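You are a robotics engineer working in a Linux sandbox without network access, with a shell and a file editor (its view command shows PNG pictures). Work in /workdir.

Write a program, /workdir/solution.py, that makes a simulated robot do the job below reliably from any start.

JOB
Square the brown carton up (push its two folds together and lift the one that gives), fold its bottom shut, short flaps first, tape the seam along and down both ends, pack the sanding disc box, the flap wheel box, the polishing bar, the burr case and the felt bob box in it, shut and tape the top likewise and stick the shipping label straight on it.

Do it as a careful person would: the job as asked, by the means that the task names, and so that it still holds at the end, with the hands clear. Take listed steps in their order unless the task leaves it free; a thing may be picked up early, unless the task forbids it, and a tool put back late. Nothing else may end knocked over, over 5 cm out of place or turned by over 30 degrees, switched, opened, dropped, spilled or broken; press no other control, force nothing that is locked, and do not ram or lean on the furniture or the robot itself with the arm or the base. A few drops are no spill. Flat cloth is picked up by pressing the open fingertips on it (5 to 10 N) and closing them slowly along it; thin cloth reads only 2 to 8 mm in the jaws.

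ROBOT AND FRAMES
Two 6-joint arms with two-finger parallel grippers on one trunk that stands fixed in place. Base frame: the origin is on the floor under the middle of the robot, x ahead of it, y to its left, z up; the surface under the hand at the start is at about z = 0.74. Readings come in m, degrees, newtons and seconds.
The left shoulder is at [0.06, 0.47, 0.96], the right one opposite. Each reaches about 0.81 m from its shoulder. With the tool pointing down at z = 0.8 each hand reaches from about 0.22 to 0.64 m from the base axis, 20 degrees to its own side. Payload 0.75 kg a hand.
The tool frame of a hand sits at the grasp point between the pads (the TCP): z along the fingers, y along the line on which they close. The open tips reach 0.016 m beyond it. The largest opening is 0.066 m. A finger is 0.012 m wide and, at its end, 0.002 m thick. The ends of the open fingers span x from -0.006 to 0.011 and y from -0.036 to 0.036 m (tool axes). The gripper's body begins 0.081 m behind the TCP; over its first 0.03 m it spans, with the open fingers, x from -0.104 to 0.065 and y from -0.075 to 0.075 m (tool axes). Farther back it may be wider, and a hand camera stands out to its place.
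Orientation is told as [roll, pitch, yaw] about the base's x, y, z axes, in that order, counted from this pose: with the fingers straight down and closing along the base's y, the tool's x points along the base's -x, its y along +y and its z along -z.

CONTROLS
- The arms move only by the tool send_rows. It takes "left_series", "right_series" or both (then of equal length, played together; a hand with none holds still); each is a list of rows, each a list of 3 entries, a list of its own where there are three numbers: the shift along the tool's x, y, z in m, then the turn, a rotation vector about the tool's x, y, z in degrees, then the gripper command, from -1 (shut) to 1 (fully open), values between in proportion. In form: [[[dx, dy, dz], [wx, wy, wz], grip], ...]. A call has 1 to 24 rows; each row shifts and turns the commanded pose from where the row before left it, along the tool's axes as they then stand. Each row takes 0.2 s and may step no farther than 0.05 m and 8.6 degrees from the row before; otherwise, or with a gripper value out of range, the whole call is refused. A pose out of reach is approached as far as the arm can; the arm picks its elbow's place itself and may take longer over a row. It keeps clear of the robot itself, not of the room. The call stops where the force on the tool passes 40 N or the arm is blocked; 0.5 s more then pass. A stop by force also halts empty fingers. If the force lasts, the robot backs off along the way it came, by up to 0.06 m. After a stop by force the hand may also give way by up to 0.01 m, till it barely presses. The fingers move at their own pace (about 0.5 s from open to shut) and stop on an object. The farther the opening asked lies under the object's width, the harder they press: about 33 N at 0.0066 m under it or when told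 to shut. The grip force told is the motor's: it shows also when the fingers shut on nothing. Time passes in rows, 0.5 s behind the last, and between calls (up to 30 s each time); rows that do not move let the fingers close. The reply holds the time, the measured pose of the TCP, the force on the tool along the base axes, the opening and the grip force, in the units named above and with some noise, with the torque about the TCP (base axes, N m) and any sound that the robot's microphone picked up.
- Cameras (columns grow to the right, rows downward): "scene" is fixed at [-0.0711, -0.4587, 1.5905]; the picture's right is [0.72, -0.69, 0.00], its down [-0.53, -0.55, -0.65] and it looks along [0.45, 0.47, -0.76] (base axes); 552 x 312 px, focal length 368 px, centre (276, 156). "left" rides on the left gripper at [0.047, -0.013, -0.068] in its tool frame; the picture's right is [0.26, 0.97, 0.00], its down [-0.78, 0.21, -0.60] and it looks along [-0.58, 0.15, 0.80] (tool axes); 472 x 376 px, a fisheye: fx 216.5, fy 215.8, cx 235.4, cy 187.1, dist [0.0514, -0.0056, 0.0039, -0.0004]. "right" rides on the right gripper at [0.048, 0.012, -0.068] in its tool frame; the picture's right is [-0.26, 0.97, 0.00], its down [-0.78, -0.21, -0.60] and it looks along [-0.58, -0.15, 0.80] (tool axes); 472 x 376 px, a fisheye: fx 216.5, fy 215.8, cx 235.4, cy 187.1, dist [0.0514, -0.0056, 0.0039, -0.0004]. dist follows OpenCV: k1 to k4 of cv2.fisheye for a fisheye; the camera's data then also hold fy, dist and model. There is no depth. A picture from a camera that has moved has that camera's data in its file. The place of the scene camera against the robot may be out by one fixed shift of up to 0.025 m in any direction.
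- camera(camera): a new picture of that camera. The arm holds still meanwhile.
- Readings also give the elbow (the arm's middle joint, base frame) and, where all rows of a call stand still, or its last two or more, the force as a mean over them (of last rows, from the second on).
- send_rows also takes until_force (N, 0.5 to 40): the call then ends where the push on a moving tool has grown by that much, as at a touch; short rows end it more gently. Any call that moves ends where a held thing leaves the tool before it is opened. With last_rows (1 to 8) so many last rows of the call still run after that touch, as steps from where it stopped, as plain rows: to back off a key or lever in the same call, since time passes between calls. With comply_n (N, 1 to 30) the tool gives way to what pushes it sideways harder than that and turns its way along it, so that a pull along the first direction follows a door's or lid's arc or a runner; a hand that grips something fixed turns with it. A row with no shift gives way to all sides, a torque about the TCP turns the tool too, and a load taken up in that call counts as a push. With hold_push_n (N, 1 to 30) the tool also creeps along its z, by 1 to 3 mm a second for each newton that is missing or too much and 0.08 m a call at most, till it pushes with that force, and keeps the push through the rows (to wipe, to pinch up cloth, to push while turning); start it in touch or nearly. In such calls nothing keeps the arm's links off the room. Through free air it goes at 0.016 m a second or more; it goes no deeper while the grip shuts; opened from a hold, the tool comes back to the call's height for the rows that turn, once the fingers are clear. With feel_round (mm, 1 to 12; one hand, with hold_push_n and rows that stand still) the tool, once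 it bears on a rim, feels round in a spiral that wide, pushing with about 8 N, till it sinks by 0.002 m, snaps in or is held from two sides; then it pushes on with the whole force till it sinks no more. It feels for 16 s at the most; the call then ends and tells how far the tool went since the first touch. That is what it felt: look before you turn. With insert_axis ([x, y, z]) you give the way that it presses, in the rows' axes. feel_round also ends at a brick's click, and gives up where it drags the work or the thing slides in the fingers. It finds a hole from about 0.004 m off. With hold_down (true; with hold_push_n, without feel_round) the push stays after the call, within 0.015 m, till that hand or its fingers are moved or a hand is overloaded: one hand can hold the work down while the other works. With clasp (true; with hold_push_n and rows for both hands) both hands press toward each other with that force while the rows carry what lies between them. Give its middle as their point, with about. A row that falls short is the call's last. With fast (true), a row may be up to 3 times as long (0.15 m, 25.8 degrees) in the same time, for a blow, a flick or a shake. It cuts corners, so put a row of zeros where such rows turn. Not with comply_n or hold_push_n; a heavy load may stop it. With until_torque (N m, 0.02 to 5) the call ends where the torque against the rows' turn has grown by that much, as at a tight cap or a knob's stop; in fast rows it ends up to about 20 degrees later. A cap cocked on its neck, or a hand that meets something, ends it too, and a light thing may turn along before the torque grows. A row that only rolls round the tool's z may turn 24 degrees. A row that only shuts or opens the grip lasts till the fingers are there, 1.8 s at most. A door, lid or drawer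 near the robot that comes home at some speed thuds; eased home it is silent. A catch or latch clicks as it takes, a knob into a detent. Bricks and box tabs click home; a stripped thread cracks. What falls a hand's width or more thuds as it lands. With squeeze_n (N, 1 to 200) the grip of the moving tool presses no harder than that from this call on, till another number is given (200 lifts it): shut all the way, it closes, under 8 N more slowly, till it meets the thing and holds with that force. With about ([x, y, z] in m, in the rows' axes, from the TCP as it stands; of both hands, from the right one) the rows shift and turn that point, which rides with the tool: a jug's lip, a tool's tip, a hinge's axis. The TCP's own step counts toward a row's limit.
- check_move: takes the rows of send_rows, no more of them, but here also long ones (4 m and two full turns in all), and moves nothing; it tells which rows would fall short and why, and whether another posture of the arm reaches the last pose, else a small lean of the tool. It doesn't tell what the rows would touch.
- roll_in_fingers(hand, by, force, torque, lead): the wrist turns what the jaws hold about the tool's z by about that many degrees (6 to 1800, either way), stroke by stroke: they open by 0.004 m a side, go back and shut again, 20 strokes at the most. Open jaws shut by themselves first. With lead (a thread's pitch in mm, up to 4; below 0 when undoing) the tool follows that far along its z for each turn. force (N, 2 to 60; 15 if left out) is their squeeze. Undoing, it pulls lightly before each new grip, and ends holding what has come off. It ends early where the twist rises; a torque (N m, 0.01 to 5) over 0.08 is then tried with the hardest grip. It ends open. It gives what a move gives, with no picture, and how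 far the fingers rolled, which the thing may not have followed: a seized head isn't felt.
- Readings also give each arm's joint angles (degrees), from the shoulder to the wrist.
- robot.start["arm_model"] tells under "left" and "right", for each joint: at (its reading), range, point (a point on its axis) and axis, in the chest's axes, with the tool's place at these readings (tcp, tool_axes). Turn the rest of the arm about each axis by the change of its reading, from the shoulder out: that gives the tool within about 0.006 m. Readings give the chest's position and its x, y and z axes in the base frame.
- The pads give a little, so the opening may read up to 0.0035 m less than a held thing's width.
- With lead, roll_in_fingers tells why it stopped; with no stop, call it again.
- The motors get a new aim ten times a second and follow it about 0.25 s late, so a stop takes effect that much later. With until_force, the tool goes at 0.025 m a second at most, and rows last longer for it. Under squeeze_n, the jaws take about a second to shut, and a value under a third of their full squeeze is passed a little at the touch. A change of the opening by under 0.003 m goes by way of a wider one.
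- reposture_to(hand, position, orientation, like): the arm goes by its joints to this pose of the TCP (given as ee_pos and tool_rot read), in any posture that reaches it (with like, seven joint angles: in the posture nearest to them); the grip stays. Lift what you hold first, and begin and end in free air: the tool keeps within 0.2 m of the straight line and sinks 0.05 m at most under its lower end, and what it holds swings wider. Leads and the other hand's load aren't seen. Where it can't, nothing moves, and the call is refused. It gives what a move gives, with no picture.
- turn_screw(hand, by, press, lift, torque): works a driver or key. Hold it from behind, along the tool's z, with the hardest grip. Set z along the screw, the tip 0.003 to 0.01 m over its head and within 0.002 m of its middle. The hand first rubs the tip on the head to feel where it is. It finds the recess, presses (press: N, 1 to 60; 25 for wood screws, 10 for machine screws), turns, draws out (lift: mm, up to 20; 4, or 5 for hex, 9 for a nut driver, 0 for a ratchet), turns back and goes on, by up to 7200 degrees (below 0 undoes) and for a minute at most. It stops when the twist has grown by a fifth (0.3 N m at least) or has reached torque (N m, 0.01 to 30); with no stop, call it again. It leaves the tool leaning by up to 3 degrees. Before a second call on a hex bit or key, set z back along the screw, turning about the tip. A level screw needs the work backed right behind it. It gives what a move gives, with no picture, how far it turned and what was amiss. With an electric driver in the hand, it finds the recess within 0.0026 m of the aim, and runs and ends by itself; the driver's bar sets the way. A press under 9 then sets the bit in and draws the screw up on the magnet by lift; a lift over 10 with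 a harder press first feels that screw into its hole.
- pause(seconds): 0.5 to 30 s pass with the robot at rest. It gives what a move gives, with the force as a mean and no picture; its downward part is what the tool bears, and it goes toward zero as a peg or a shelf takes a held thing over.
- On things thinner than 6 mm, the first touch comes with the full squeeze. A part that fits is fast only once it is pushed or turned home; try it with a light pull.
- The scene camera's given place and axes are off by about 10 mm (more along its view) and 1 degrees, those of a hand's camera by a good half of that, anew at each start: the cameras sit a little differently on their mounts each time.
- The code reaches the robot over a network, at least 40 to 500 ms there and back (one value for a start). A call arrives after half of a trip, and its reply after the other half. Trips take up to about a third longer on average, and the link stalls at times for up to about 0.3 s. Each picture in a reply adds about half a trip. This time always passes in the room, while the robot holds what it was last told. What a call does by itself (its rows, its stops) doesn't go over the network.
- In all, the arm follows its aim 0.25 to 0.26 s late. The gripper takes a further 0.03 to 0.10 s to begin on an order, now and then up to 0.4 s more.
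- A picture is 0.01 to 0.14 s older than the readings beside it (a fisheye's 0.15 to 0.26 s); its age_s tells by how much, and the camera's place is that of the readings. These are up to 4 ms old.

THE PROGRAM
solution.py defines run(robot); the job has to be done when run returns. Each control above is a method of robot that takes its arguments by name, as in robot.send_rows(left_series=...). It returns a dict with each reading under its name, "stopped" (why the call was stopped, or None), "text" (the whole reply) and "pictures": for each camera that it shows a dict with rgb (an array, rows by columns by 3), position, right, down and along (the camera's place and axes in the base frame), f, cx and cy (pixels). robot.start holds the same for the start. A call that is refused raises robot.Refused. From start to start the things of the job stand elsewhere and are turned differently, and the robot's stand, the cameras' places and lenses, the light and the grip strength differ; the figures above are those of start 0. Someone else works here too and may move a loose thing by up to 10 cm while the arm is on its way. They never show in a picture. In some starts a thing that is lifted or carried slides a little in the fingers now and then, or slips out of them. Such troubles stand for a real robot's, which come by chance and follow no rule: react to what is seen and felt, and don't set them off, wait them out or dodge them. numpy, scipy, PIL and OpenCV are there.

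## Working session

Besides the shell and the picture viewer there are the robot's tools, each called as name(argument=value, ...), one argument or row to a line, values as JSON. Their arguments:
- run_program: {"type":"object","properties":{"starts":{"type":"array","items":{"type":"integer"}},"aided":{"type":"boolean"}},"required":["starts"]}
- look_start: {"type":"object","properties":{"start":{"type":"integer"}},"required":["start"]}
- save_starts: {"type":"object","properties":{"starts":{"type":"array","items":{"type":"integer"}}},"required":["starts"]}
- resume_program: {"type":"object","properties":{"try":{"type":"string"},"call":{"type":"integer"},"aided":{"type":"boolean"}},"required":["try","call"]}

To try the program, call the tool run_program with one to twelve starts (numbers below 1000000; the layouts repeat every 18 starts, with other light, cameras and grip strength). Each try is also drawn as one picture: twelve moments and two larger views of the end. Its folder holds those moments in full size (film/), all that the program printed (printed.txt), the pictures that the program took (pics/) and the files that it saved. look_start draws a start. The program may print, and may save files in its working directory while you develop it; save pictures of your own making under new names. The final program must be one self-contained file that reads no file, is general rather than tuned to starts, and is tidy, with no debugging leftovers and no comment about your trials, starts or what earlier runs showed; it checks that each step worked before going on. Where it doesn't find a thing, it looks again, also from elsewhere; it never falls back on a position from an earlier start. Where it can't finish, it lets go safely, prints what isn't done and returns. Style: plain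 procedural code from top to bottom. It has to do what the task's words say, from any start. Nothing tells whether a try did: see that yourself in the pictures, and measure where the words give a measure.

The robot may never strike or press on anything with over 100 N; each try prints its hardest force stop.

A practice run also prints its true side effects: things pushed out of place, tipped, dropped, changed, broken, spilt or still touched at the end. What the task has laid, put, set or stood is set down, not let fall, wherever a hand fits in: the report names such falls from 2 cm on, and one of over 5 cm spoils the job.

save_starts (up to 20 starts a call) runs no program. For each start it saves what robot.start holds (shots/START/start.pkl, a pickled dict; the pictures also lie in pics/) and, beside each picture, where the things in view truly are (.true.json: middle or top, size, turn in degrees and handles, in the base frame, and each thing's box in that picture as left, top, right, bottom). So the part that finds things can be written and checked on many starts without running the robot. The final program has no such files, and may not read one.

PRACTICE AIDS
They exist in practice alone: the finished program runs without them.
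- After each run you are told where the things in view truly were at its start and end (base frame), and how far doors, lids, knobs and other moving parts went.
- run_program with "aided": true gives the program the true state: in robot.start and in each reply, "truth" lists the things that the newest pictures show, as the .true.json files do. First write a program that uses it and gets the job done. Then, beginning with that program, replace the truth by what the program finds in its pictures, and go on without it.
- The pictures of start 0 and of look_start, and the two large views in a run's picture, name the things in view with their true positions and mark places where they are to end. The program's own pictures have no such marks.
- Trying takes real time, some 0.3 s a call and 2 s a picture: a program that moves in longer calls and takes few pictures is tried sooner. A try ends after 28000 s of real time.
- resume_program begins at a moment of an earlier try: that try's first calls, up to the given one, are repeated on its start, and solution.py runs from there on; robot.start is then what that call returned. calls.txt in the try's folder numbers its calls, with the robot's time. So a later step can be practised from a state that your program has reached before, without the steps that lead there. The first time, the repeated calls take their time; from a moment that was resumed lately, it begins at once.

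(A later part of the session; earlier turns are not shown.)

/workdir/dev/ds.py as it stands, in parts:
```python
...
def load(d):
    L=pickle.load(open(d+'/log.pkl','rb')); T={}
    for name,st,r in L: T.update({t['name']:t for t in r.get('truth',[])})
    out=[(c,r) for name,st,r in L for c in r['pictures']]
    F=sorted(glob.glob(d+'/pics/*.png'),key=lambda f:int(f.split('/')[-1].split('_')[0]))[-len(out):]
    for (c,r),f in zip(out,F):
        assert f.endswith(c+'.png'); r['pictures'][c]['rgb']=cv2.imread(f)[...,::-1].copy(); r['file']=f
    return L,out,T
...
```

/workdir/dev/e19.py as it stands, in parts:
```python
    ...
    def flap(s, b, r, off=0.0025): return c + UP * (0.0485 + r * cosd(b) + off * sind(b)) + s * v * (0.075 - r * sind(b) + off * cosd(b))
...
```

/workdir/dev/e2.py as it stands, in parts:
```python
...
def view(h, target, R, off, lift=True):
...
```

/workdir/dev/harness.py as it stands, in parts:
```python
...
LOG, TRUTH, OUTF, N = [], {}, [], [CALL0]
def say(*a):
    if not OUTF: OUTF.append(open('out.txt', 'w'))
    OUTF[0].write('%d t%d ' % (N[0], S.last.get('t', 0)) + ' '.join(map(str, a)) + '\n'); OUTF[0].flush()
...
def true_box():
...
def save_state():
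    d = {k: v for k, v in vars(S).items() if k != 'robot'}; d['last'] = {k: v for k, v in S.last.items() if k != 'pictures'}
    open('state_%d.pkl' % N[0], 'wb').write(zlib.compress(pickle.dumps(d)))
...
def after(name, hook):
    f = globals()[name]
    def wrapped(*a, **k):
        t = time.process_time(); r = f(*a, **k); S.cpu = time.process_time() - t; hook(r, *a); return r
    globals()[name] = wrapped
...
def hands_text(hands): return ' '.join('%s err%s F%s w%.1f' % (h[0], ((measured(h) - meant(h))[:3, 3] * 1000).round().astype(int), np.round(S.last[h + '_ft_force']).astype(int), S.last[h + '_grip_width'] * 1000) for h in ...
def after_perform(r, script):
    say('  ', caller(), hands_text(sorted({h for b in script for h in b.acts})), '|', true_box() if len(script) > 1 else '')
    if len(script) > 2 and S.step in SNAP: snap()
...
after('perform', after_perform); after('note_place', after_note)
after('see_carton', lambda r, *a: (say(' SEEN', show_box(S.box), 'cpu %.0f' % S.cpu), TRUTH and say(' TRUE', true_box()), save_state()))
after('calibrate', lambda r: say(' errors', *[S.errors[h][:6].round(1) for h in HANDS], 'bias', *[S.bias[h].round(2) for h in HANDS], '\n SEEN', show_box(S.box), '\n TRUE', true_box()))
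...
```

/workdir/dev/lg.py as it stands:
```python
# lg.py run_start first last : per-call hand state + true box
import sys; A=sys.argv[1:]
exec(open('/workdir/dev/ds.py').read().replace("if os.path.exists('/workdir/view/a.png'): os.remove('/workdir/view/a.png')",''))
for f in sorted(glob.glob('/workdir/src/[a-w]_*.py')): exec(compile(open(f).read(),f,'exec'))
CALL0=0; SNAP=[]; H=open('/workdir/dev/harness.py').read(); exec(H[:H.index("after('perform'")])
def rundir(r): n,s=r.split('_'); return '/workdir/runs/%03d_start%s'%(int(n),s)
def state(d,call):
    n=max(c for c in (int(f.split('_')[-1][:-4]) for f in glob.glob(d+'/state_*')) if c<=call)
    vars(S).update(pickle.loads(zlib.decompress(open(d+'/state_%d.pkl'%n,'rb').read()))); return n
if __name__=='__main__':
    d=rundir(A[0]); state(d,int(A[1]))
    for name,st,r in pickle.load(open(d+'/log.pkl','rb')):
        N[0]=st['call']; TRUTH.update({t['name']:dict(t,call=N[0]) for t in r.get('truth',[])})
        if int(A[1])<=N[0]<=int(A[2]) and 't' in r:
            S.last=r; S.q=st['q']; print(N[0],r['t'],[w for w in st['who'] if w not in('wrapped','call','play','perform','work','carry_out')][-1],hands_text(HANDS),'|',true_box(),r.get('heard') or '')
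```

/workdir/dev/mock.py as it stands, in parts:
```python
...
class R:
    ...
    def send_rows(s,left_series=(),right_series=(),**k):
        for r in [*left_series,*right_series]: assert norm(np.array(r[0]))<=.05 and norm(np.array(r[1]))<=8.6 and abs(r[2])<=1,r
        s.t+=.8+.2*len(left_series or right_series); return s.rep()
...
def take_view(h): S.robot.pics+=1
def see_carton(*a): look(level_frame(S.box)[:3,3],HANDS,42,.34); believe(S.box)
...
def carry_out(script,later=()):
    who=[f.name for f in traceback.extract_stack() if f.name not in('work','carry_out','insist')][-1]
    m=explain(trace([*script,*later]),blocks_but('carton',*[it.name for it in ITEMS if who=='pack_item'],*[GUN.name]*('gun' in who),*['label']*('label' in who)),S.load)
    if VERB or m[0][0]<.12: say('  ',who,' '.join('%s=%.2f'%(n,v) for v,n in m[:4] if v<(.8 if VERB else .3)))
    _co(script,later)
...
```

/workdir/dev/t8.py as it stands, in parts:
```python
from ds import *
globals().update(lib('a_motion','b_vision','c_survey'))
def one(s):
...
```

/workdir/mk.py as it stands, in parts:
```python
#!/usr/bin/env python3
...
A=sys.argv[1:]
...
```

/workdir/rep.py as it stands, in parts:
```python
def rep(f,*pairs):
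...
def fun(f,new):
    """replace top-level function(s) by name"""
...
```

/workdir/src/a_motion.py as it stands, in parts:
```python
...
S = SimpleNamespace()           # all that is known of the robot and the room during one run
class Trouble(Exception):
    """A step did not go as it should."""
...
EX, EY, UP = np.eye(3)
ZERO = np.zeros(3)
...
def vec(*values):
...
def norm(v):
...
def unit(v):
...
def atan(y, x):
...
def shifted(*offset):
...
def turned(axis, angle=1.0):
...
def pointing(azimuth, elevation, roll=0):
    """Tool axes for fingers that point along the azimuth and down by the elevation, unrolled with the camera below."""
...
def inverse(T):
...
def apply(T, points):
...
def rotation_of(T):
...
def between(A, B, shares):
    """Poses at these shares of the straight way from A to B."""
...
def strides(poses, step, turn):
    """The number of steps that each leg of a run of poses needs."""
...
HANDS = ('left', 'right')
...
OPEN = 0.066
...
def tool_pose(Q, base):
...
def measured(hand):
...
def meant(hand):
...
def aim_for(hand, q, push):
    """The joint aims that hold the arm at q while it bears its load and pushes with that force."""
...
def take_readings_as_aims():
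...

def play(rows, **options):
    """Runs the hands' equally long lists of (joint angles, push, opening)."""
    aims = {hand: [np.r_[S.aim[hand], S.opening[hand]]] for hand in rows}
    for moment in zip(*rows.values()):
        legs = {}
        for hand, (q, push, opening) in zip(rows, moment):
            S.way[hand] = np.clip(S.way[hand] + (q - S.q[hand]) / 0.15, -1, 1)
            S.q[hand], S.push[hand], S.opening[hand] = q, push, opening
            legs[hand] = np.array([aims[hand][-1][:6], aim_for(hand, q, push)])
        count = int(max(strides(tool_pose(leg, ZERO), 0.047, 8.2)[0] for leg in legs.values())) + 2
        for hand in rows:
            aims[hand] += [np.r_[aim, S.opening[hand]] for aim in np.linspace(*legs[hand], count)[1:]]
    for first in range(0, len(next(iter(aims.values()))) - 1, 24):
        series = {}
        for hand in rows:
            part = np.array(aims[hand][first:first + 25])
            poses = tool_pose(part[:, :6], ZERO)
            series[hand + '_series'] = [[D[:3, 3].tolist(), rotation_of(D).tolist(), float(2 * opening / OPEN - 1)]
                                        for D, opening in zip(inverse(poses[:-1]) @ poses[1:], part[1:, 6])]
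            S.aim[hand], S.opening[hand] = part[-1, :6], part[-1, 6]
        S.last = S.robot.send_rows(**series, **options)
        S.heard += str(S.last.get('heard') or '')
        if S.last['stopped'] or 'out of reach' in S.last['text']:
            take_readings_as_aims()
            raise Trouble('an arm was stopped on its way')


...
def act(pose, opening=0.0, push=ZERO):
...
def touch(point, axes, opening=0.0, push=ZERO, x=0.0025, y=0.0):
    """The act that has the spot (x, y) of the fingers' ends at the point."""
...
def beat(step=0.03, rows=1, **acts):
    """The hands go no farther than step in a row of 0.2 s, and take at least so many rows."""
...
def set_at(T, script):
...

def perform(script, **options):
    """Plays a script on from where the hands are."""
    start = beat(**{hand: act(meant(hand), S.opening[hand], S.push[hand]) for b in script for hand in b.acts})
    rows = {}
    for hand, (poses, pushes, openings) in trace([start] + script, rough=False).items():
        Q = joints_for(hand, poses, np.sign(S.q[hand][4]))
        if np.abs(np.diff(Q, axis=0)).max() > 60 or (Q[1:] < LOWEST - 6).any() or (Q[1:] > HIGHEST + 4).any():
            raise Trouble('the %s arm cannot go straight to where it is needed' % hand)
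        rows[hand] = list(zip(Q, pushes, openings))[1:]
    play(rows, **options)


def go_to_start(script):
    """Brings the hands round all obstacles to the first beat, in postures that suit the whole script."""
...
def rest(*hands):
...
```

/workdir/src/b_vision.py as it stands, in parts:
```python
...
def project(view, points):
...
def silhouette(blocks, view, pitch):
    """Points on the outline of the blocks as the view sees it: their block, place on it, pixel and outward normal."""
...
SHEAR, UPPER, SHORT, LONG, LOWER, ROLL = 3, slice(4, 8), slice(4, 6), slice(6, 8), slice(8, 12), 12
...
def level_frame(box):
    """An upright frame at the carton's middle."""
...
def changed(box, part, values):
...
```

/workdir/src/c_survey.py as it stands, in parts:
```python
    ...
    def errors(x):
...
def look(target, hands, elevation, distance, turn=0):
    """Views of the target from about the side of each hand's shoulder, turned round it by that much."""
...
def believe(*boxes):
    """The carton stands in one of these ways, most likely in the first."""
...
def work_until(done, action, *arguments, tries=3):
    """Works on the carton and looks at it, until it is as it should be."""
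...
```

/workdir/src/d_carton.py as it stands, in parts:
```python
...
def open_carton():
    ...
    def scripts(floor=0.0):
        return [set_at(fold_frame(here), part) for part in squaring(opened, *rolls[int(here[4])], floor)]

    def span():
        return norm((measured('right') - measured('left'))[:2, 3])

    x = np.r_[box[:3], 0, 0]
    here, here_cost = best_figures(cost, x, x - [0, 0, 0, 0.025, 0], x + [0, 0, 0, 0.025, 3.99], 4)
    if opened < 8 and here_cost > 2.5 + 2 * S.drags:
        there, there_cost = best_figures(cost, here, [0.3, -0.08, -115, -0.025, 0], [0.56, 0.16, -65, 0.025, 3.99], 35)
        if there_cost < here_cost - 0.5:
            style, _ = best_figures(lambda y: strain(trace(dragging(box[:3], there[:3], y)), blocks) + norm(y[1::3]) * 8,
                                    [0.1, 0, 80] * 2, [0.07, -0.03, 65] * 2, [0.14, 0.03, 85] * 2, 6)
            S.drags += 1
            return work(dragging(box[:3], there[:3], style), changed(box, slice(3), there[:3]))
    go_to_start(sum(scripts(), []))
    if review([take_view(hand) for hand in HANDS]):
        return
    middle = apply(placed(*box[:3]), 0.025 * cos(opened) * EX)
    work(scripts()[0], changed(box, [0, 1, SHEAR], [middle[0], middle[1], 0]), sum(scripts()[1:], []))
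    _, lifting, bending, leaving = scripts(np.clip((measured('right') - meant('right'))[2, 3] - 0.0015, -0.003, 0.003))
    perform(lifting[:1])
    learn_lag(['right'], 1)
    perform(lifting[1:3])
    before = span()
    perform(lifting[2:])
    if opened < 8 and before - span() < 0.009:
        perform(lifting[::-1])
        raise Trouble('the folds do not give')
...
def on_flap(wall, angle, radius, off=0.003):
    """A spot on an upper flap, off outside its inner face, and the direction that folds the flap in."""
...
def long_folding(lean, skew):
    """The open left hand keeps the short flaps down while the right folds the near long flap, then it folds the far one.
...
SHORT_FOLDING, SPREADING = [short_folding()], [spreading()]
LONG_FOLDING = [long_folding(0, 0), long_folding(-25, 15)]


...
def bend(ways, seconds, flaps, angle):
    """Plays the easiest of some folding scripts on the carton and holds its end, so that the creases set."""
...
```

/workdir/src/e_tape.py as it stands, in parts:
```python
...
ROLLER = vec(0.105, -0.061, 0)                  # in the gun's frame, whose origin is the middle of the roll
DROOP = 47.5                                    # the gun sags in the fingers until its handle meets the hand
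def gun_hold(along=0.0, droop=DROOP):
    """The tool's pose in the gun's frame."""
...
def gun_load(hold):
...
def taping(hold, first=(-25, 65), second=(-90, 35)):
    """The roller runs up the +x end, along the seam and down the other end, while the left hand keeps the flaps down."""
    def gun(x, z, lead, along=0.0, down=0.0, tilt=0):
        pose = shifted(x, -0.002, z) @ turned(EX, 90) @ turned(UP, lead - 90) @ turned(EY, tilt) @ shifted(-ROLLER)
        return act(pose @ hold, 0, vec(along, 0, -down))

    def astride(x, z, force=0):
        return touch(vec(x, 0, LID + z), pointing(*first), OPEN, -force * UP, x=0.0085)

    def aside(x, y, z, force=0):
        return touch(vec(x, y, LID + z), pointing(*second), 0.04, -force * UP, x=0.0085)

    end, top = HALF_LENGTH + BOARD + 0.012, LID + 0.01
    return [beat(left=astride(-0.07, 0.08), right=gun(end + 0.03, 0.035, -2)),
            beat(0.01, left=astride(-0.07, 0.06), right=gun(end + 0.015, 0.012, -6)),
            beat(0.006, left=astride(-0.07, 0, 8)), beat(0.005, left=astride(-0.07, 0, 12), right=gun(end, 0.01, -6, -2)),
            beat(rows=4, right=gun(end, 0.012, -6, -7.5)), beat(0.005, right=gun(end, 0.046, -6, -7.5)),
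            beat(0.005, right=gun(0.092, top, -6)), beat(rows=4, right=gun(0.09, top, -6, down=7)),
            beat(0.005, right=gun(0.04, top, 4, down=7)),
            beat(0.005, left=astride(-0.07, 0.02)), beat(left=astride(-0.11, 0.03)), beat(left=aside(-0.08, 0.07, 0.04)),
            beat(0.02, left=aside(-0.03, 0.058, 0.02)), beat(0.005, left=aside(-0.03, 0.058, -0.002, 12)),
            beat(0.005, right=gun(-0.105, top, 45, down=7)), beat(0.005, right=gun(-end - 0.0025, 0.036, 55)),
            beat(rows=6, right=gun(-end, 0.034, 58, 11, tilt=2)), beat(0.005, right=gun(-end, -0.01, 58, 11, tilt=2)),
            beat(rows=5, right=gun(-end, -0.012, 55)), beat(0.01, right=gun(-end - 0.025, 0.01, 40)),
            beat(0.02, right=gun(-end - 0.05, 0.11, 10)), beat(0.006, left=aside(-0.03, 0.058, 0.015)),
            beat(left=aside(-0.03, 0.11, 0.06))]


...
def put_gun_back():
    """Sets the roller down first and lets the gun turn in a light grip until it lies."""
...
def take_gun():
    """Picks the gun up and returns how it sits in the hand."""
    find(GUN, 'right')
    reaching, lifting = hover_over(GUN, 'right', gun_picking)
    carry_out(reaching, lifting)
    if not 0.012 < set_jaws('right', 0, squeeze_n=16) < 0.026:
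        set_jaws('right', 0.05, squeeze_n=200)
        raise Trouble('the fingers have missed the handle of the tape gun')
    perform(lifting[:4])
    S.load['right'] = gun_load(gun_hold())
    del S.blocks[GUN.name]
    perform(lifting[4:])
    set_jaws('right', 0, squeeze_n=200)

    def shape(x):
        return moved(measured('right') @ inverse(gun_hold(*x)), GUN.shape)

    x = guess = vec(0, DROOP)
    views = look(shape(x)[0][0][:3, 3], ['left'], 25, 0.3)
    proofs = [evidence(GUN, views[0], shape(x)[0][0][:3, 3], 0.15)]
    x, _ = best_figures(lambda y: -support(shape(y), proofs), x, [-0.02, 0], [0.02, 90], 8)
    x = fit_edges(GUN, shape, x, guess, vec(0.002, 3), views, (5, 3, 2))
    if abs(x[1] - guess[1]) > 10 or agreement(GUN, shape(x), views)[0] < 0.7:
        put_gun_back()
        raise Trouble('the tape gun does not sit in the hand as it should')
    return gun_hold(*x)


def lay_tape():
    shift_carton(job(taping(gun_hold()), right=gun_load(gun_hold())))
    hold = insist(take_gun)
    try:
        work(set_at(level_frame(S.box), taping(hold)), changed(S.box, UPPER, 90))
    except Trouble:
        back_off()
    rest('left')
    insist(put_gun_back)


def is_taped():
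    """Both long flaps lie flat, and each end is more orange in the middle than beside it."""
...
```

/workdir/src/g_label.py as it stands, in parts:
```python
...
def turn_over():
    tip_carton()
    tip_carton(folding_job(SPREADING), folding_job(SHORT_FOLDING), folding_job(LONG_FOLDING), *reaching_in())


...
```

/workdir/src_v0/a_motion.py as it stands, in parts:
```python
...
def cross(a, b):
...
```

View /workdir/view/a.png

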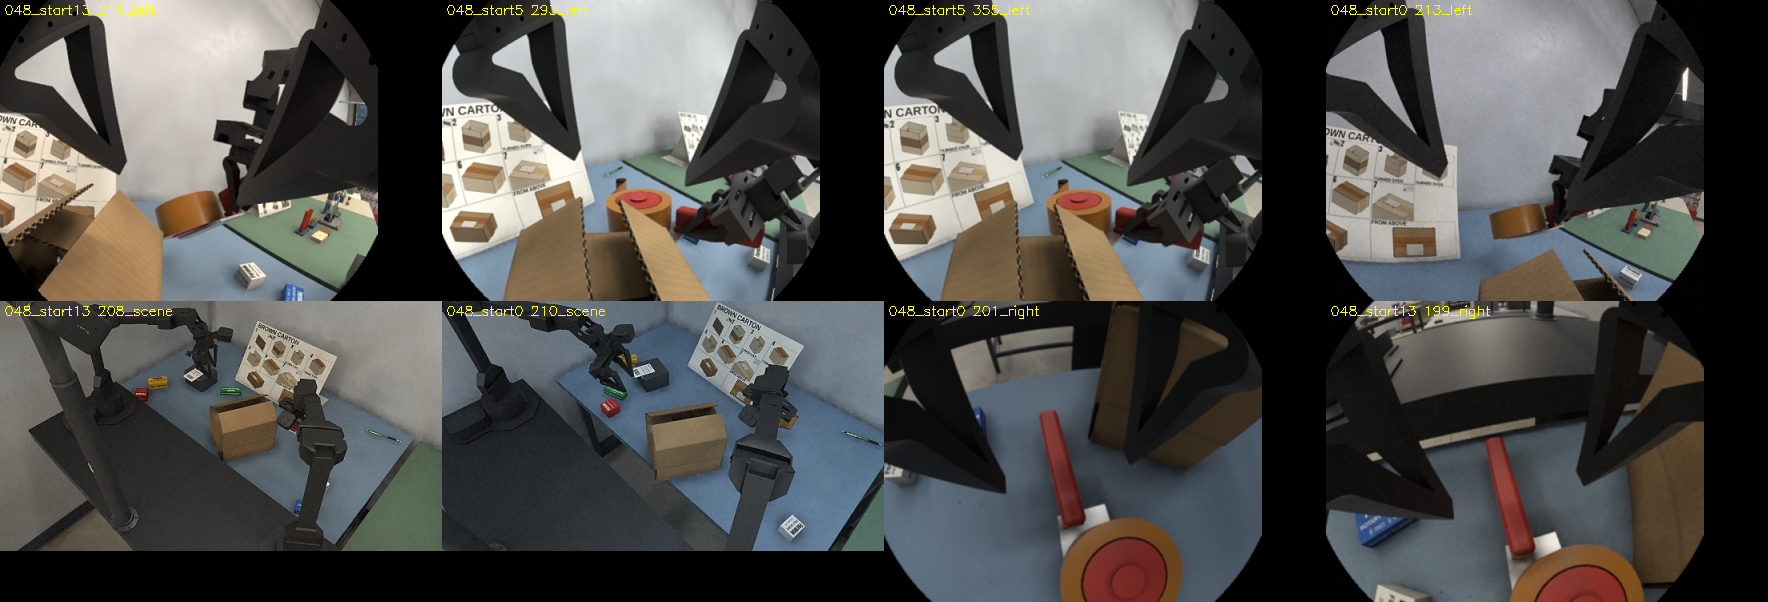

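```bash
cd /workdir && cat > /tmp/e.py <<'EOF'
from rep import *
rep('dev/harness.py',"def after_perform(","""def gun_text():
    g = TRUTH.get('red tape gun')
    if not g or g['call'] < N[0] or not S.load['right'].weight > 2: return ''
    M = shifted(getattr(S, 'common', ZERO)) @ measured('right'); G = M @ inverse(gun_hold()); d = unit(np.subtract(g['centre'], g['handles'][0]))
    z = unit(G[:3, 2] - d * (G[:3, 2] @ d)); x = turned(z, -10.2)[:3, :3] @ d; y = np.cross(z, x); roller = g['centre'] + .1405 * x - .0505 * y
    B = inverse(shifted(getattr(S, 'common', ZERO)) @ level_frame(S.box)); xb, zb, xg = B[:3, :3] @ x, B[:3, :3] @ z, G[:3, :3].T @ x
    A = shifted(getattr(S, 'common', ZERO)) @ tool_pose(S.aim['right'] + S.errors['right'][:6], S.base['right']) @ inverse(gun_hold())
    mm = lambda p: (p * 1000).round().astype(int)
    return 'roller%s meas%s aim%s lead %.0f ax%s droop%+.1f pry%+.1f c%s M%s' % (mm(apply(B, roller)), mm(apply(B @ G, ROLLER)), mm(apply(B @ A, ROLLER)), atan(xb[0], -xb[2]), np.degrees(zb[[0, 2]]).round().astype(int),
        atan(-xg[2], xg[0]), atan(xg[1], xg[0]), mm(apply(inverse(G), np.array(g['centre'])) - [-.0355, -.0105, 0]), (G[:3, :3].T @ S.last['right_ft_torque']).round(1))
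def after_perform(""","true_box() if len(script) > 1 else '')","true_box() if len(script) > 1 else '', gun_text())",
"after('see_carton', lambda r, *a: (say(","""def note_common():
    T = [TRUTH.get(n) for n in ('brown carton', 'brown carton back wall')]
    if all(t and t['call'] > N[0] - 3 for t in T) and abs(S.box[SHEAR]) < 20: S.common = np.r_[((np.array(T[0]['centre']) + T[1]['centre']) / 2)[:2] - S.box[:2], 0]
after('see_carton', lambda r, *a: (note_common(), say(""")
rep('dev/lg.py',"hands_text(HANDS),'|',true_box(),","*([gun_text(),np.round(r['right_ft_force']),r['right_grip_width']] if 'g' in A else [hands_text(HANDS),'|',true_box()]),",
"        if int(A[1])<=N[0]","""        if N[0]==n0 and 'common' not in vars(S): S.common=np.r_[((np.array(TRUTH['brown carton']['centre'])+TRUTH['brown carton back wall']['centre'])/2)[:2]-S.box[:2],0]
        if 'g' in A: S.load['right']=gun_load(gun_hold())
        if int(A[1])<=N[0]""","d=rundir(A[0]); state(","d=rundir(A[0]); n0=state(")
EOF
python /tmp/e.py; python dev/lg.py 48_0 168 182 g; python dev/lg.py 48_2 203 206 g;  python dev/lg.py 48_13 167 172 g; python dev/lg.py 48_5 316 322 g
```

```text
168 509.7 stay roller[ 378   -2 -105] meas[ 354  -22 -213] aim[ -67 -205   14] lead 88 ax[ 6 57] droop-36.1 pry+1.0 c[-19   1  26] M[0.1 0.1 0.1] [1. 0. 6.] 0.0217 
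169 513.0 take_gun roller[383   1 -98] meas[ 368  -10 -130] aim[ -67 -205   14] lead 60 ax[23 51] droop-12.1 pry+0.0 c[-4  1  9] M[-0.1  0.1  0. ] [ 0.  1. -6.] 0.022 
171 516.1 take_gun roller[388   5 -36] meas[389   4 -34] aim[ -67 -205   14] lead 48 ax[30 45] droop+0.6 pry-0.2 c[ 0  2 -1] M[-0.   0.2 -0. ] [-0.  1. -8.] 0.0217 
173 517.7 stay roller[388   5 -35] meas[390   5 -32] aim[ -67 -205   14] lead 48 ax[30 45] droop+0.8 pry-0.2 c[ 0  2 -2] M[-0.   0.3 -0.1] [ 3.  0. -7.] 0.0217 
174 520.7 travel roller[388   5 -32] meas[389   6 -31] aim[ -67 -205   14] lead 48 ax[30 46] droop+0.4 pry-0.2 c[ 0  1 -1] M[-0.1  0.4 -0.1] [ 6.  3. -4.] 0.0217 
176 526.6 travel roller[238 -36   1] meas[243 -40   3] aim[ -67 -205   14] lead 19 ax[20 11] droop+1.2 pry+0.3 c[ 0 -4 -3] M[-0.1  0.1 -0.2] [ 2.  0. -6.] 0.0217 
177 529.2 travel roller[154   5  43] meas[158  -1  45] aim[ -67 -205   14] lead -1 ax[ 0 -1] droop+1.3 pry+0.6 c[ 2 -5 -2] M[-0.1 -0.1 -0.1] [ 3.  2. -5.] 0.0217 
178 530.5 lay_tape roller[136   2  20] meas[140  -2  21] aim[ -67 -205   14] lead -5 ax[0 0] droop+1.0 pry+0.5 c[ 1 -4 -2] M[-0.1 -0.1 -0.1] [ 1.  0. -2.] 0.0217 
179 536.1 lay_tape roller[127   2  40] meas[111  -2  48] aim[ -67 -205   14] lead -1 ax[1 0] droop+1.1 pry+6.7 c[ 1  0 -2] M[0.1 0.2 1.1] [-3. -6. -9.] 0.0229 rip, rip
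180 541.7 lay_tape roller[126 -18  40] meas[ 99 -21  43] aim[ -67 -205   14] lead 15 ax[2 3] droop+0.5 pry+9.2 c[-1  3 -1] M[-0.1  0.   1.5] [15.  0. -2.] 0.0241 rip, rip
181 547.2 lay_tape roller[ 41 -17  40] meas[ 42 -14  46] aim[ -67 -205   14] lead 5 ax[1 3] droop-0.0 pry+1.0 c[ 5 -4  2] M[-0.   0.1 -0.1] [ 5.  4. -2.] 0.0215 
182 552.7 lay_tape roller[ 11 -20  31] meas[ 10 -16  37] aim[ -67 -205   14] lead 20 ax[0 4] droop-0.5 pry+1.4 c[ 5 -5  2] M[0.  0.  0.5] [ 6.  1. -3.] 0.0215 snap
203 616.5 lay_tape roller[141  -4  16] meas[143  -8  15] aim[ -74 -201   12] lead -5 ax[0 0] droop+1.3 pry+0.5 c[-1 -3 -1] M[-0.1 -0.1 -0.1] [ 1.  0. -2.] 0.0218 
204 622.2 lay_tape roller[125   0  37] meas[106  -3  43] aim[ -74 -201   12] lead -1 ax[0 1] droop+0.7 pry+7.0 c[-2  2 -1] M[0.1 0.2 1. ] [-4. -6. -9.] 0.0234 rip, rip
205 627.7 lay_tape roller[124 -21  36] meas[ 91 -24  37] aim[ -74 -201   12] lead 15 ax[2 5] droop-0.0 pry+10.4 c[-4  7 -1] M[-0.2  0.1  1.2] [15.  2. -1.] 0.025 rip
206 633.3 lay_tape roller[ 33 -21  35] meas[ 40 -18  39] aim[ -74 -201   12] lead 3 ax[0 4] droop-0.0 pry-1.1 c[ 5 -5  3] M[-0.1 -0.1 -0.2] [ 6.  4. -2.] 0.0218 snap
167 524.1 take_gun roller[ 256 -146 -103] meas[ 241 -160 -131] aim[ -49 -205   16] lead 49 ax[31 46] droop-11.2 pry+1.1 c[-6  1  8] M[-0.   0.  -0.1] [ 1.  1. -7.] 0.0221 
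169 527.5 take_gun roller[ 267 -137  -36] meas[ 267 -141  -37] aim[ -49 -205   16] lead 39 ax[36 40] droop-0.5 pry+0.9 c[-1  1  1] M[-0.   0.2  0. ] [ 1.  2. -7.] 0.0219 
171 529.3 stay roller[ 267 -138  -35] meas[ 267 -142  -37] aim[ -49 -205   16] lead 39 ax[36 40] droop-0.5 pry+1.0 c[-1  1  1] M[ 0.   0.2 -0. ] [ 2.  1. -7.] 0.0218 
172 534.0 travel roller[ 268 -137  -32] meas[ 268 -140  -34] aim[ -49 -205   16] lead 40 ax[36 40] droop-0.6 pry+0.8 c[0 1 0] M[-0.   0.2 -0. ] [ 1.  0. -7.] 0.0218 
316 809.0 travel roller[ 301 -134   10] meas[ 306 -136    8] aim[ -40 -215   11] lead 34 ax[13 21] droop+0.5 pry+0.6 c[-5 -3  0] M[ 0.1  0.2 -0.1] [-6. -2. -7.] 0.0218 
317 811.9 travel roller[154  -2  39] meas[159  -5  36] aim[ -40 -215   11] lead -1 ax[0 0] droop+1.1 pry+0.1 c[-3 -5  0] M[-0.  0. -0.] [-7. -4. -8.] 0.0218 
318 813.1 lay_tape roller[139  -3  14] meas[141  -6  12] aim[ -40 -215   11] lead -5 ax[0 0] droop+1.1 pry+0.5 c[-2 -4  0] M[-0.  -0.1 -0.1] [-0.  0. -1.] 0.0218 
319 818.7 lay_tape roller[125   0  40] meas[104  -1  44] aim[ -40 -215   11] lead -1 ax[0 0] droop+0.3 pry+8.0 c[-5  1  0] M[0.  0.2 0.8] [ 0. -4. -7.] 0.0237 rip, rip
320 824.1 lay_tape roller[125 -18  39] meas[ 91 -18  36] aim[ -40 -215   11] lead 16 ax[1 5] droop-0.6 pry+11.3 c[-7  6  0] M[-0.2 -0.   1.1] [12.  3. -2.] 0.0252 rip
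321 829.5 lay_tape roller[ 72 -16  38] meas[ 51 -15  41] aim[ -40 -215   11] lead 13 ax[1 3] droop+0.6 pry+7.2 c[0 2 2] M[0.  0.2 0.5] [ 4.  2. -4.] 0.0231 
322 834.8 lay_tape roller[ 77 -18  46] meas[ 33 -16  33] aim[ -40 -215   11] lead 36 ax[0 5] droop-0.7 pry+13.7 c[-4 11  2] M[-0.2  0.6  1.4] [ 8. -5. -3.] 0.0273 
```

```bash
cd /workdir && python - <<'EOF'
from rep import *
rep('dev/lg.py',"S.q=st['q'];","S.q=st['q']; S.aim=st['aim'];")
EOF
python dev/lg.py 48_0 177 185 g; python dev/lg.py 48_2 203 205 g; cat dev/e17.py | sed -n 1,200p | grep -n "lead\|seg\|path" | head -20
```

```text
177 529.2 travel roller[154   5  43] meas[158  -1  45] aim[159   7  86] lead -1 ax[ 0 -1] droop+1.3 pry+0.6 c[ 2 -5 -2] M[-0.1 -0.1 -0.1] [ 3.  2. -5.] 0.0217 
178 530.5 lay_tape roller[136   2  20] meas[140  -2  21] aim[142   3  31] lead -5 ax[0 0] droop+1.0 pry+0.5 c[ 1 -4 -2] M[-0.1 -0.1 -0.1] [ 1.  0. -2.] 0.0217 
179 536.1 lay_tape roller[127   2  40] meas[111  -2  48] aim[86 10 65] lead -1 ax[1 0] droop+1.1 pry+6.7 c[ 1  0 -2] M[0.1 0.2 1.1] [-3. -6. -9.] 0.0229 rip, rip
180 541.7 lay_tape roller[126 -18  40] meas[ 99 -21  43] aim[60 -8 75] lead 15 ax[2 3] droop+0.5 pry+9.2 c[-1  3 -1] M[-0.1  0.   1.5] [15.  0. -2.] 0.0241 rip, rip
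181 547.2 lay_tape roller[ 41 -17  40] meas[ 42 -14  46] aim[41 -9 75] lead 5 ax[1 3] droop-0.0 pry+1.0 c[ 5 -4  2] M[-0.   0.1 -0.1] [ 5.  4. -2.] 0.0215 
182 552.7 lay_tape roller[ 11 -20  31] meas[ 10 -16  37] aim[-7 -9 62] lead 20 ax[0 4] droop-0.5 pry+1.4 c[ 5 -5  2] M[0.  0.  0.5] [ 6.  1. -3.] 0.0215 snap
183 558.2 lay_tape roller[-31 -41  62] meas[-56 -13  46] aim[-72  -9  45] lead 46 ax[-6  9] droop-8.6 pry+9.3 c[-1  5 10] M[-0.3 -0.3  0.8] [-1. -4.  2.] 0.0238 rip
184 563.8 lay_tape roller[-101  -41   63] meas[-116   -9   46] aim[-122   -4   52] lead 60 ax[-9  6] droop-9.6 pry+7.6 c[-1  2 11] M[-0.1  0.1  0.2] [ 1. -8. -2.] 0.0229 snap
185 569.4 lay_tape roller[-79 -48  62] meas[-100   -3   17] aim[-119    1   14] lead 78 ax[-13   5] droop-14.9 pry+14.2 c[-6 10 16] M[-0.4 -0.3  1.4] [ 1. -3.  3.] 0.0252 
203 616.5 lay_tape roller[141  -4  16] meas[143  -8  15] aim[143  -1  26] lead -5 ax[0 0] droop+1.3 pry+0.5 c[-1 -3 -1] M[-0.1 -0.1 -0.1] [ 1.  0. -2.] 0.0218 
204 622.2 lay_tape roller[125   0  37] meas[106  -3  43] aim[84  9 61] lead -1 ax[0 1] droop+0.7 pry+7.0 c[-2  2 -1] M[0.1 0.2 1. ] [-4. -6. -9.] 0.0234 rip, rip
205 627.7 lay_tape roller[124 -21  36] meas[ 91 -24  37] aim[59 -9 72] lead 15 ax[2 5] droop-0.0 pry+10.4 c[-4  7 -1] M[-0.2  0.1  1.2] [15.  2. -1.] 0.025 rip
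4:    def at(a, z, lead): return held(c + u * a + UP * z - 0.002 * v, gun_axes(-u, lead))
5:    def go(a, z, lead, fu, fz, step=0.005):
6:        move(right=at(a, z, lead), step=step, push={'right': fu * u + fz * UP})
```

```bash
cd /workdir && cat dev/ds.py; cat > dev/rv.py <<'EOF'
# replay helpers: load('48_13', call) -> state + log;  view_at(call) -> view as take_view gives it; draw(view, blocks)
import sys; _A=sys.argv[1:]; sys.argv=['x']; __name__='m'
exec(open('/workdir/dev/lg.py').read())
def load(r,call):
    global D,LG,PIC
    D=rundir(r); n=state(D,call); LG={st['call']:(name,st,rep) for name,st,rep in pickle.load(open(D+'/log.pkl','rb'))}
    files=[f for f in sorted(glob.glob(D+'/pics/*.png'),key=lambda f:int(f.split('/')[-1].split('_')[0])) if '/000_' not in f]
    cams=[c for c in LG if LG[c][0]=='camera']; PIC=dict(zip(cams[::-1],files[::-1])); at(call); return n
def at(call):
    for c in LG:
        if c<=call:
            _,st,r=LG[c]; N[0]=c; TRUTH.update({t['name']:dict(t,call=c) for t in r.get('truth',[])})
            if 'left_joint angles' in r: S.last=r
            S.q,S.aim=st['q'],st['aim']
def view_at(call):
    at(call); hand,p=next(iter(LG[call][2]['pictures'].items())); assert hand in PIC[call],(hand,PIC[call])
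    S.robot=SimpleNamespace(camera=lambda camera:{'pictures':{hand:dict(p,rgb=cv2.imread(PIC[call])[...,::-1])}}); return take_view(hand)
def cams(who,first=0): return [c for c in PIC if c>=first and who in LG[c][1]['who'] and 'scene' not in PIC[c]]
PAL=np.array([[0,0,0],[100,120,150],[128,128,128],[255,255,255],[180,140,90],[255,128,0],[255,255,0],[255,0,0],[0,200,0],[0,0,255],[60,0,60]],np.uint8)
def draw(view,blocks=(),sc=2,kind=False,pts=(),box=None):
    im=cv2.resize(PAL[view.kind] if kind else view.rgb.clip(0,255).astype(np.uint8),None,fx=sc,fy=sc,interpolation=cv2.INTER_NEAREST if kind else cv2.INTER_CUBIC)
    P=([*silhouette(blocks,view,.003)[2]] if len(blocks) else [])+([*project(view,np.array(pts))] if len(pts) else [])
    for p in P: cv2.circle(im,tuple(((p+.5)*sc).astype(int).tolist()),1,(0,255,0),-1)
    if box:
        c=np.clip((np.mean(P,0)*sc).astype(int),box,np.array(im.shape[1::-1])-box); im=im[c[1]-box:c[1]+box,c[0]-box:c[0]+box]
    return im[::-1,::-1,::-1]
def sheet(ims,cols):
    ims=list(ims)+[ims[0]*0]*(-len(ims)%cols); cv2.imwrite('/workdir/view/a.png',np.vstack([np.hstack(ims[i:i+cols]) for i in range(0,len(ims),cols)]))
for a in _A: exec(open(a).read() if a.endswith('.py') else a)
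EOF
python dev/rv.py "
ims=[]
for r,c in (('48_13',158),('48_0',159),('48_2',184)):
    load(r,c); c=[k for k in cams('take_gun',c) if 'left' in PIC[k]][0]; v=view_at(c)
    shape=lambda x: moved(measured('right')@inverse(gun_hold(*x)),GUN.shape); g=vec(0,DROOP)
    x=fit_edges(GUN,shape,g,g,vec(.002,3),[v],(5,3,2)); print(x,agreement(GUN,shape(x),[v])); ims+=[draw(v,shape(x),3,box=180),draw(v,shape(x),3,True,box=180)]
sheet(ims[::2]+ims[1::2],3)"
```

```text
import os
os.environ['OMP_NUM_THREADS']=os.environ['OPENBLAS_NUM_THREADS']='1'
if os.path.exists('/workdir/view/a.png'): os.remove('/workdir/view/a.png')
import glob,pickle,json,cv2,numpy as np,sys,time
np.set_printoptions(precision=3,suppress=True,linewidth=200)
def load(d):
    L=pickle.load(open(d+'/log.pkl','rb')); T={}
    for name,st,r in L: T.update({t['name']:t for t in r.get('truth',[])})
    out=[(c,r) for name,st,r in L for c in r['pictures']]
    F=sorted(glob.glob(d+'/pics/*.png'),key=lambda f:int(f.split('/')[-1].split('_')[0]))[-len(out):]
    for (c,r),f in zip(out,F):
        assert f.endswith(c+'.png'); r['pictures'][c]['rgb']=cv2.imread(f)[...,::-1].copy(); r['file']=f
    return L,out,T
def lib(*parts):
    G={}
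    for p in parts: exec(compile(open('/workdir/src/%s.py'%p).read(),'/workdir/src/%s.py'%p,'exec'),G)
    return G
class Replay:
    def __init__(s,start,P): s.start=start; s.P=list(P)
    def camera(s,camera):
        c,r=s.P.pop(0); assert c==camera; return r
def flat_truth(T):
    a=np.array(T['brown carton back wall']['centre']); c=np.array(T['brown carton left wall']['centre'])
    u=(a-c)[:2]; u/=np.linalg.norm(u); return np.r_[(a[:2]-.075*u+c[:2]+.11*u)/2,np.degrees(np.arctan2(u[1],u[0]))]
PAL=np.array([(0,0,0),(150,110,80),(120,120,120),(255,255,255),(60,120,170),(0,140,255),(0,255,255),(0,0,255),(0,200,0),(255,0,0),(80,0,80)],'u1')
def sheet(ims,cols,f='/workdir/view/a.png'):
    ims=ims+[ims[0]*0]*(-len(ims)%cols); cv2.imwrite(f,np.vstack([np.hstack(ims[i:i+cols]) for i in range(0,len(ims),cols)]))
import functools; print=functools.partial(print,flush=True)
[-0.    48.398] (np.float64(0.3617021276595745), np.float64(0.085))
[-0.002 48.841] (np.float64(0.8545454545454545), np.float64(0.23500000000000001))
[ 0.002 49.368] (np.float64(0.8705882352941177), np.float64(0.37))
```

View /workdir/view/a.png

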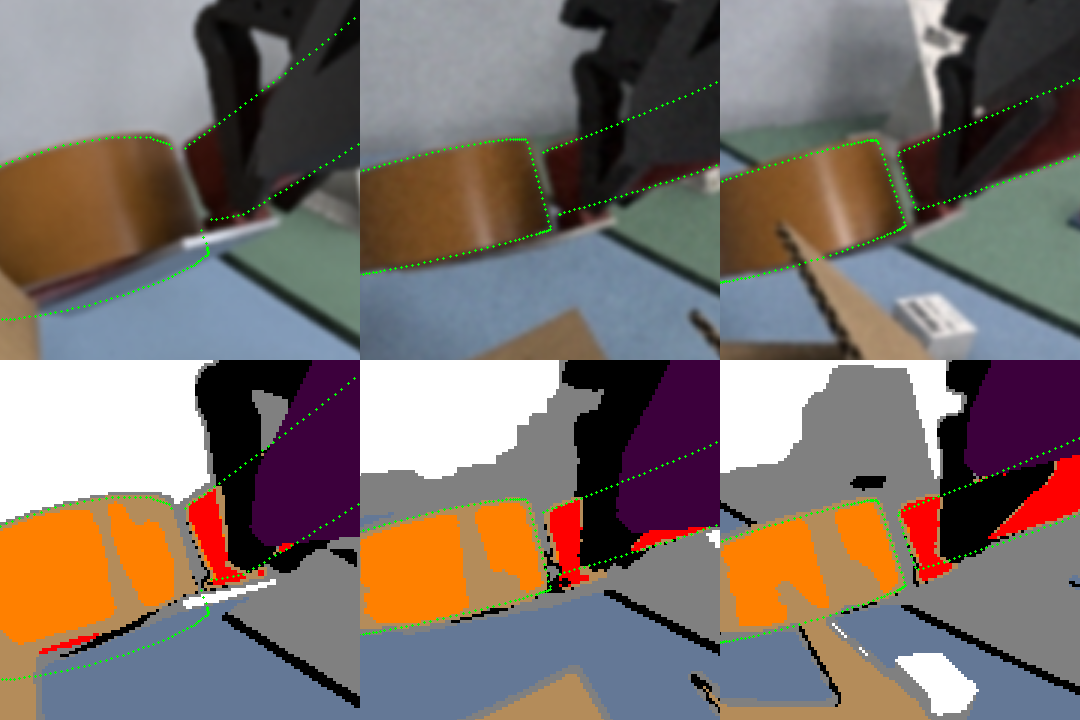

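```bash
cd /workdir && cat > /tmp/e.py <<'EOF'
from rep import *
fun('a_motion','''def play(rows, leeway=1.0, **options):
    """Runs the hands' equally long lists of (joint angles, push, opening), as long as the hands keep within the leeway."""
    aims = {hand: [np.r_[S.aim[hand], S.q[hand], S.opening[hand]]] for hand in rows}
    for moment in zip(*rows.values()):
        legs = {}
        for hand, (q, push, opening) in zip(rows, moment):
            S.way[hand], S.push[hand] = np.clip(S.way[hand] + (q - aims[hand][-1][6:12]) / 0.15, -1, 1), push
            legs[hand] = np.array([np.r_[aims[hand][-1][:12], opening], np.r_[aim_for(hand, q, push), q, opening]])
        count = int(max(strides(tool_pose(leg[:, :6], ZERO), 0.047, 8.2)[0] for leg in legs.values())) + 2
        for hand in rows:
            aims[hand] += list(np.linspace(*legs[hand], count)[1:])
    for first in range(0, len(next(iter(aims.values()))) - 1, 24):
        series = {}
        for hand in rows:
            part = np.array(aims[hand][first:first + 25])
            poses = tool_pose(part[:, :6], ZERO)
            series[hand + '_series'] = [[D[:3, 3].tolist(), rotation_of(D).tolist(), float(min(1, 2 * opening / OPEN - 1))]
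                                        for D, opening in zip(inverse(poses[:-1]) @ poses[1:], part[1:, 12])]
            S.aim[hand], S.q[hand], S.opening[hand] = part[-1, :6], part[-1, 6:12], part[-1, 12]
        S.last = S.robot.send_rows(**series, **options)
        S.heard += str(S.last.get('heard') or '')
        if S.last['stopped'] or 'out of reach' in S.last['text']:
            take_readings_as_aims()
            raise Trouble('an arm was stopped on its way')
        if max(norm(lag_of(hand)) for hand in rows) > leeway:
            raise Trouble('a hand has not met what it should')


def lag_of(hand):
    return (measured(hand) - meant(hand))[:3, 3]
''')
rep('a_motion',"def perform(script, **options):","def perform(script, leeway=0.024):","    play(rows, **options)\n","    play(rows, leeway)\n")
rep('d_carton',"here_cost > 2.5 + 2 * S.drags","here_cost > 2.5 + 14 * S.drags","(measured('right') - meant('right'))[2, 3]","lag_of('right')[2]")
fun('d_carton','''def long_folding(lean, skew, near_done=False, far_done=False):
    """The left fingers spread between the short flaps and take them down, while the right hand folds the near long flap.

    The right hand then straddles the carton's edge, so that the carton cannot slide when the left folds the far one.
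    """
    def wedge(x, z, opening=0.04):
        return touch(vec(x, 0.027, z), pointing(90, 90), opening)

    def near(angle, force=0, off=ZERO):
        spot, inward = on_flap(3, angle, max(0.046, 0.054 - angle / 4000))
        return touch(spot + off, pointing(90, 48, -90) @ turned(EY, lean), OPEN, force * inward, y=-0.034)

    def far(angle, force=0, off=ZERO):
        spot, inward = on_flap(2, angle, 0.056)
        return touch(spot + off, turned(EX, -10) @ pointing(skew, 25 + angle / 6), 0, force * inward, x=0.0085)

    beside = near(0, 0, vec(0, -0.065, -0.01))
    wedging = [beat(left=wedge(-0.14, 0.1), right=beside), beat(0.02, left=wedge(0, 0.075)), beat(0.006, left=wedge(0, 0.048)),
               beat(rows=5, left=wedge(0, 0.048, 0.061)), beat(0.004, left=wedge(0, 0.034, 0.061))]
    leaving = [beat(rows=3, left=wedge(0, 0.034)), beat(0.012, left=wedge(0, 0.08)), beat(left=wedge(-0.13, 0.12))]
    nearer = [*(beat(0.005, right=near(angle, 4)) for angle in (0, 20, 45, 70, 90)), beat(rows=2, right=near(90, 10))]
    farther = [beat(left=far(0, 0, vec(-0.05, 0.06, 0.05))), beat(0.02, left=far(0, 0, vec(0, 0.06, -0.012))),
               *(beat(0.005, left=far(angle, 4)) for angle in (0, 20, 45, 70, 90)), beat(rows=2, left=far(90, 8))]
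    if near_done or far_done:
        folding = [beat(right=beside, **farther[0].acts), farther[1], *(nearer + farther[2:] if near_done else farther[2:] + nearer)]
    else:
        folding = wedging + nearer + leaving + farther
    return folding, [beat(0.008, left=far(60), right=near(60)),
                     beat(0.02, left=far(30, 0, vec(0, 0.03, 0.04)), right=near(30, 0, vec(0, -0.04, 0.04)))]


def fold_long_flaps():
    work_until(lambda: S.box[LONG].min() > 42, lambda: bend(long_foldings(*S.box[LONG][::-1] > 30), 12, LONG, 55))
''')
rep('d_carton',"LONG_FOLDING = [long_folding(0, 0), long_folding(-25, 15)]\n","\n\ndef long_foldings(*done):\n    return [long_folding(0, 0, *done), long_folding(-25, 15, *done)]\n")
s=open('src/g_label.py').read().replace('LONG_FOLDING','long_foldings()'); open('src/g_label.py','w').write(s)
rep('e_tape',"""    views = look(shape(x)[0][0][:3, 3], ['left'], 25, 0.3)
""","""    rest('left')
    go_to_start([beat(right=act(shifted(0.42, -0.12, 1.2) @ pointing(5, DROOP, 180)))])
    views = look(shape(x)[0][0][:3, 3], ['left'], 10, 0.22)
""","beat(0.005, right=gun(0.092, top, -6)), beat(rows=4, right=gun(0.09, top, -6, down=7)),","beat(0.005, right=gun(0.088, top + 0.012, -4)), beat(rows=5, right=gun(0.088, top, -4, down=7)),")
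open('dev/x3.py','w').write('''
def fine(script):
    T = level_frame(S.box); script = set_at(T, script); carry_out(script[:2], script[2:])
    for b in script[2:]:
        if 'right' in b.acts:
            a = b.acts['right']; A, P = meant('right'), S.push['right']; n = 1 + int(strides([A, a.pose], 0.03, 12)[0])
            for t, pose in zip(np.arange(1, n + 1) / n, between(A, a.pose, np.arange(1, n + 1) / n)):
                perform([beat(b.step, b.rows, **dict(b.acts, right=act(pose, 0, P + (a.push - P) * t)))], 0.05)
        else: perform([b])
def experiment():
    if 'hold' not in vars(S): S.hold = take_gun(); save_state(); say('hold', (inverse(gun_hold()) @ S.hold).round(3)[:3].tolist())
    fine(taping(S.hold)); rest('left'); put_gun_back(); believe(changed(S.box, UPPER, 90)); see_carton(); is_taped()
''')
rep('dev/harness.py',"def after_perform(r, script):","def after_perform(r, script, *a):")
EOF
python /tmp/e.py; ./mk.py @48_0:159 dev/x3.py; tail -42 /tmp/mock.txt | cut -c1-110 | grep -v "sim [0-9]* cpu"
```

```text
resume 048_start0 159
1870 lines
 total sim 996 pics 67 cpu 150
== 16 [  0.404   0.038 -75.888] edge 0.16
   open_carton l.label@3/32=-0.62
   pack_item r.q6(174)@2/3=-0.69
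  TROUBLE Trouble: the right arm cannot go straight to where it is needed
   pack_item r.q6(174)@2/3=-0.69
  TROUBLE Trouble: the right arm cannot go straight to where it is needed
   pack_item r.q6(174)@2/3=-0.69
  TROUBLE Trouble: the right arm cannot go straight to where it is needed
n(it,mirror); VERB and say('  ',it.name,mirror,p[2:]); _pi(it,mirror)
                                                                                                              
  File "/workdir/src/f_pack.py", line 71, in pack_item
    carry_out(pick)
    ~~~~~~~~~^^^^^^
  File "/workdir/dev/mock.py", line 39, in carry_out
    _co(script,later)
    ~~~^^^^^^^^^^^^^^
  File "/workdir/src/a_motion.py", line 388, in carry_out
    perform(script[1:2])
    ~~~~~~~^^^^^^^^^^^^^
  File "/workdir/src/a_motion.py", line 365, in perform
    raise Trouble('the %s arm cannot go straight to where it is needed' % hand)
Trouble: the right arm cannot go straight to where it is needed

 total sim 572 pics 42 cpu 91
== 17 [   0.366   -0.07  -119.476] edge 0.23
   pack_item l.q5(107)@0/6=0.09
 total sim 971 pics 67 cpu 79
```

resume_program(
  try="048_start0",
  call=159,
  aided=true,
)

```text
start 0: the program ran to its end; ended at 648 s after 76 calls; force stops 0; side effects: none; picture: runs/049_start0/film.png
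truly, at the start (base frame, m): brown carton middle [0.416, 0.069, 0.742], turned -78.0 degrees; sanding disc box middle [0.366, 0.286, 0.759], turned 85.0 degrees; brown carton inside top [0.375, 0.06, 0.818], turned -78.0 degrees; flap wheel box middle [0.613, 0.482, 0.758], turned -36.0 degrees; polishing bar middle [0.442, 0.352, 0.753], turned -75.0 degrees; burr case middle [0.424, -0.353, 0.751], turned 5.0 degrees; felt bob box middle [0.446, -0.469, 0.757], turned 173.0 degrees; shipping label middle [0.572, 0.32, 0.815], turned -108.0 degrees; brown carton back bottom flap middle [0.363, -0.095, 0.751], turned to 0.0 degrees (shut 90.0, open 0.0); brown carton back wall middle [0.448, -0.077, 0.751], turned to 178.0 degrees (shut 90.0, open 0.0); brown carton front bottom flap middle [0.332, 0.051, 0.742], turned to 0.0 degrees (shut 90.0, open 0.0); brown carton left bottom flap middle [0.328, 0.086, 0.748], turned to 0.0 degrees (shut 90.0, open 0.0); brown carton back top flap middle [0.532, -0.06, 0.751], turned to 0.0 degrees (shut 90.0, open 0.0); brown carton left wall middle [0.409, 0.104, 0.748], turned to 2.0 degrees (shut 90.0, open 0.0); brown carton left top flap middle [0.49, 0.121, 0.748], turned to 0.0 degrees (shut 90.0, open 0.0); red tape gun middle [0.59, -0.223, 0.769], turned 0.0 degrees
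truly, at the end (base frame, m): brown carton middle [0.371, -0.135, 0.864], turned -32.0 degrees; sanding disc box middle [0.366, 0.286, 0.759], turned 85.0 degrees; brown carton inside top [0.411, -0.07, 0.906], turned -32.0 degrees; flap wheel box middle [0.613, 0.482, 0.758], turned -36.0 degrees; polishing bar middle [0.442, 0.352, 0.753], turned -75.0 degrees; burr case middle [0.424, -0.353, 0.751], turned 5.0 degrees; felt bob box middle [0.446, -0.469, 0.757], turned 173.0 degrees; shipping label middle [0.572, 0.32, 0.815], turned -108.0 degrees; brown carton right bottom flap middle [0.475, -0.108, 0.908], turned to 90.0 degrees (shut 90.0, open 0.0); brown carton left bottom flap middle [0.349, -0.032, 0.908], turned to 90.0 degrees (shut 90.0, open 0.0); brown carton right wall middle [0.507, -0.129, 0.864], turned to 89.4 degrees (shut 90.0, open 0.0); brown carton left wall middle [0.317, -0.011, 0.864], turned to 89.4 degrees (shut 90.0, open 0.0); brown carton front bottom flap middle [0.391, -0.103, 0.912], turned to 90.3 degrees (shut 90.0, open 0.0); brown carton back bottom flap middle [0.433, -0.037, 0.912], turned to 90.3 degrees (shut 90.0, open 0.0); brown carton right top flap middle [0.507, -0.129, 0.782], turned to 0.0 degrees (shut 90.0, open 0.0); brown carton back wall middle [0.453, -0.005, 0.864], turned to 90.6 degrees (shut 90.0, open 0.0)
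truly, parts that move: brown carton back bottom flap turns from 90 (shut) to 0 (open) degrees: 0 at the start, 0 to 90.4 on the way, 90.3 at the end; brown carton back wall turns from 90 (shut) to 0 (open) degrees: 178 at the start, 45 to 178 on the way, 90.6 at the end; brown carton front bottom flap turns from 90 (shut) to 0 (open) degrees: 0 at the start, 0 to 90.4 on the way, 90.3 at the end; brown carton left bottom flap turns from 90 (shut) to 0 (open) degrees: 0 at the start, 0 to 133.5 on the way, 90 at the end; brown carton back top flap turns from 90 (shut) to 0 (open) degrees: 0 at the start, 0 to 1.8 on the way, 0.7 at the end; brown carton left wall turns from 90 (shut) to 0 (open) degrees: 2 at the start, 2 to 135 on the way, 89.4 at the end; brown carton left top flap turns from 90 (shut) to 0 (open) degrees: 0 at the start, 0 to 0 on the way, -0 at the end; brown carton front top flap turns from 90 (shut) to 0 (open) degrees: 1.3 at the start, 1.2 to 2.9 on the way, 1.2 at the end
ok
```

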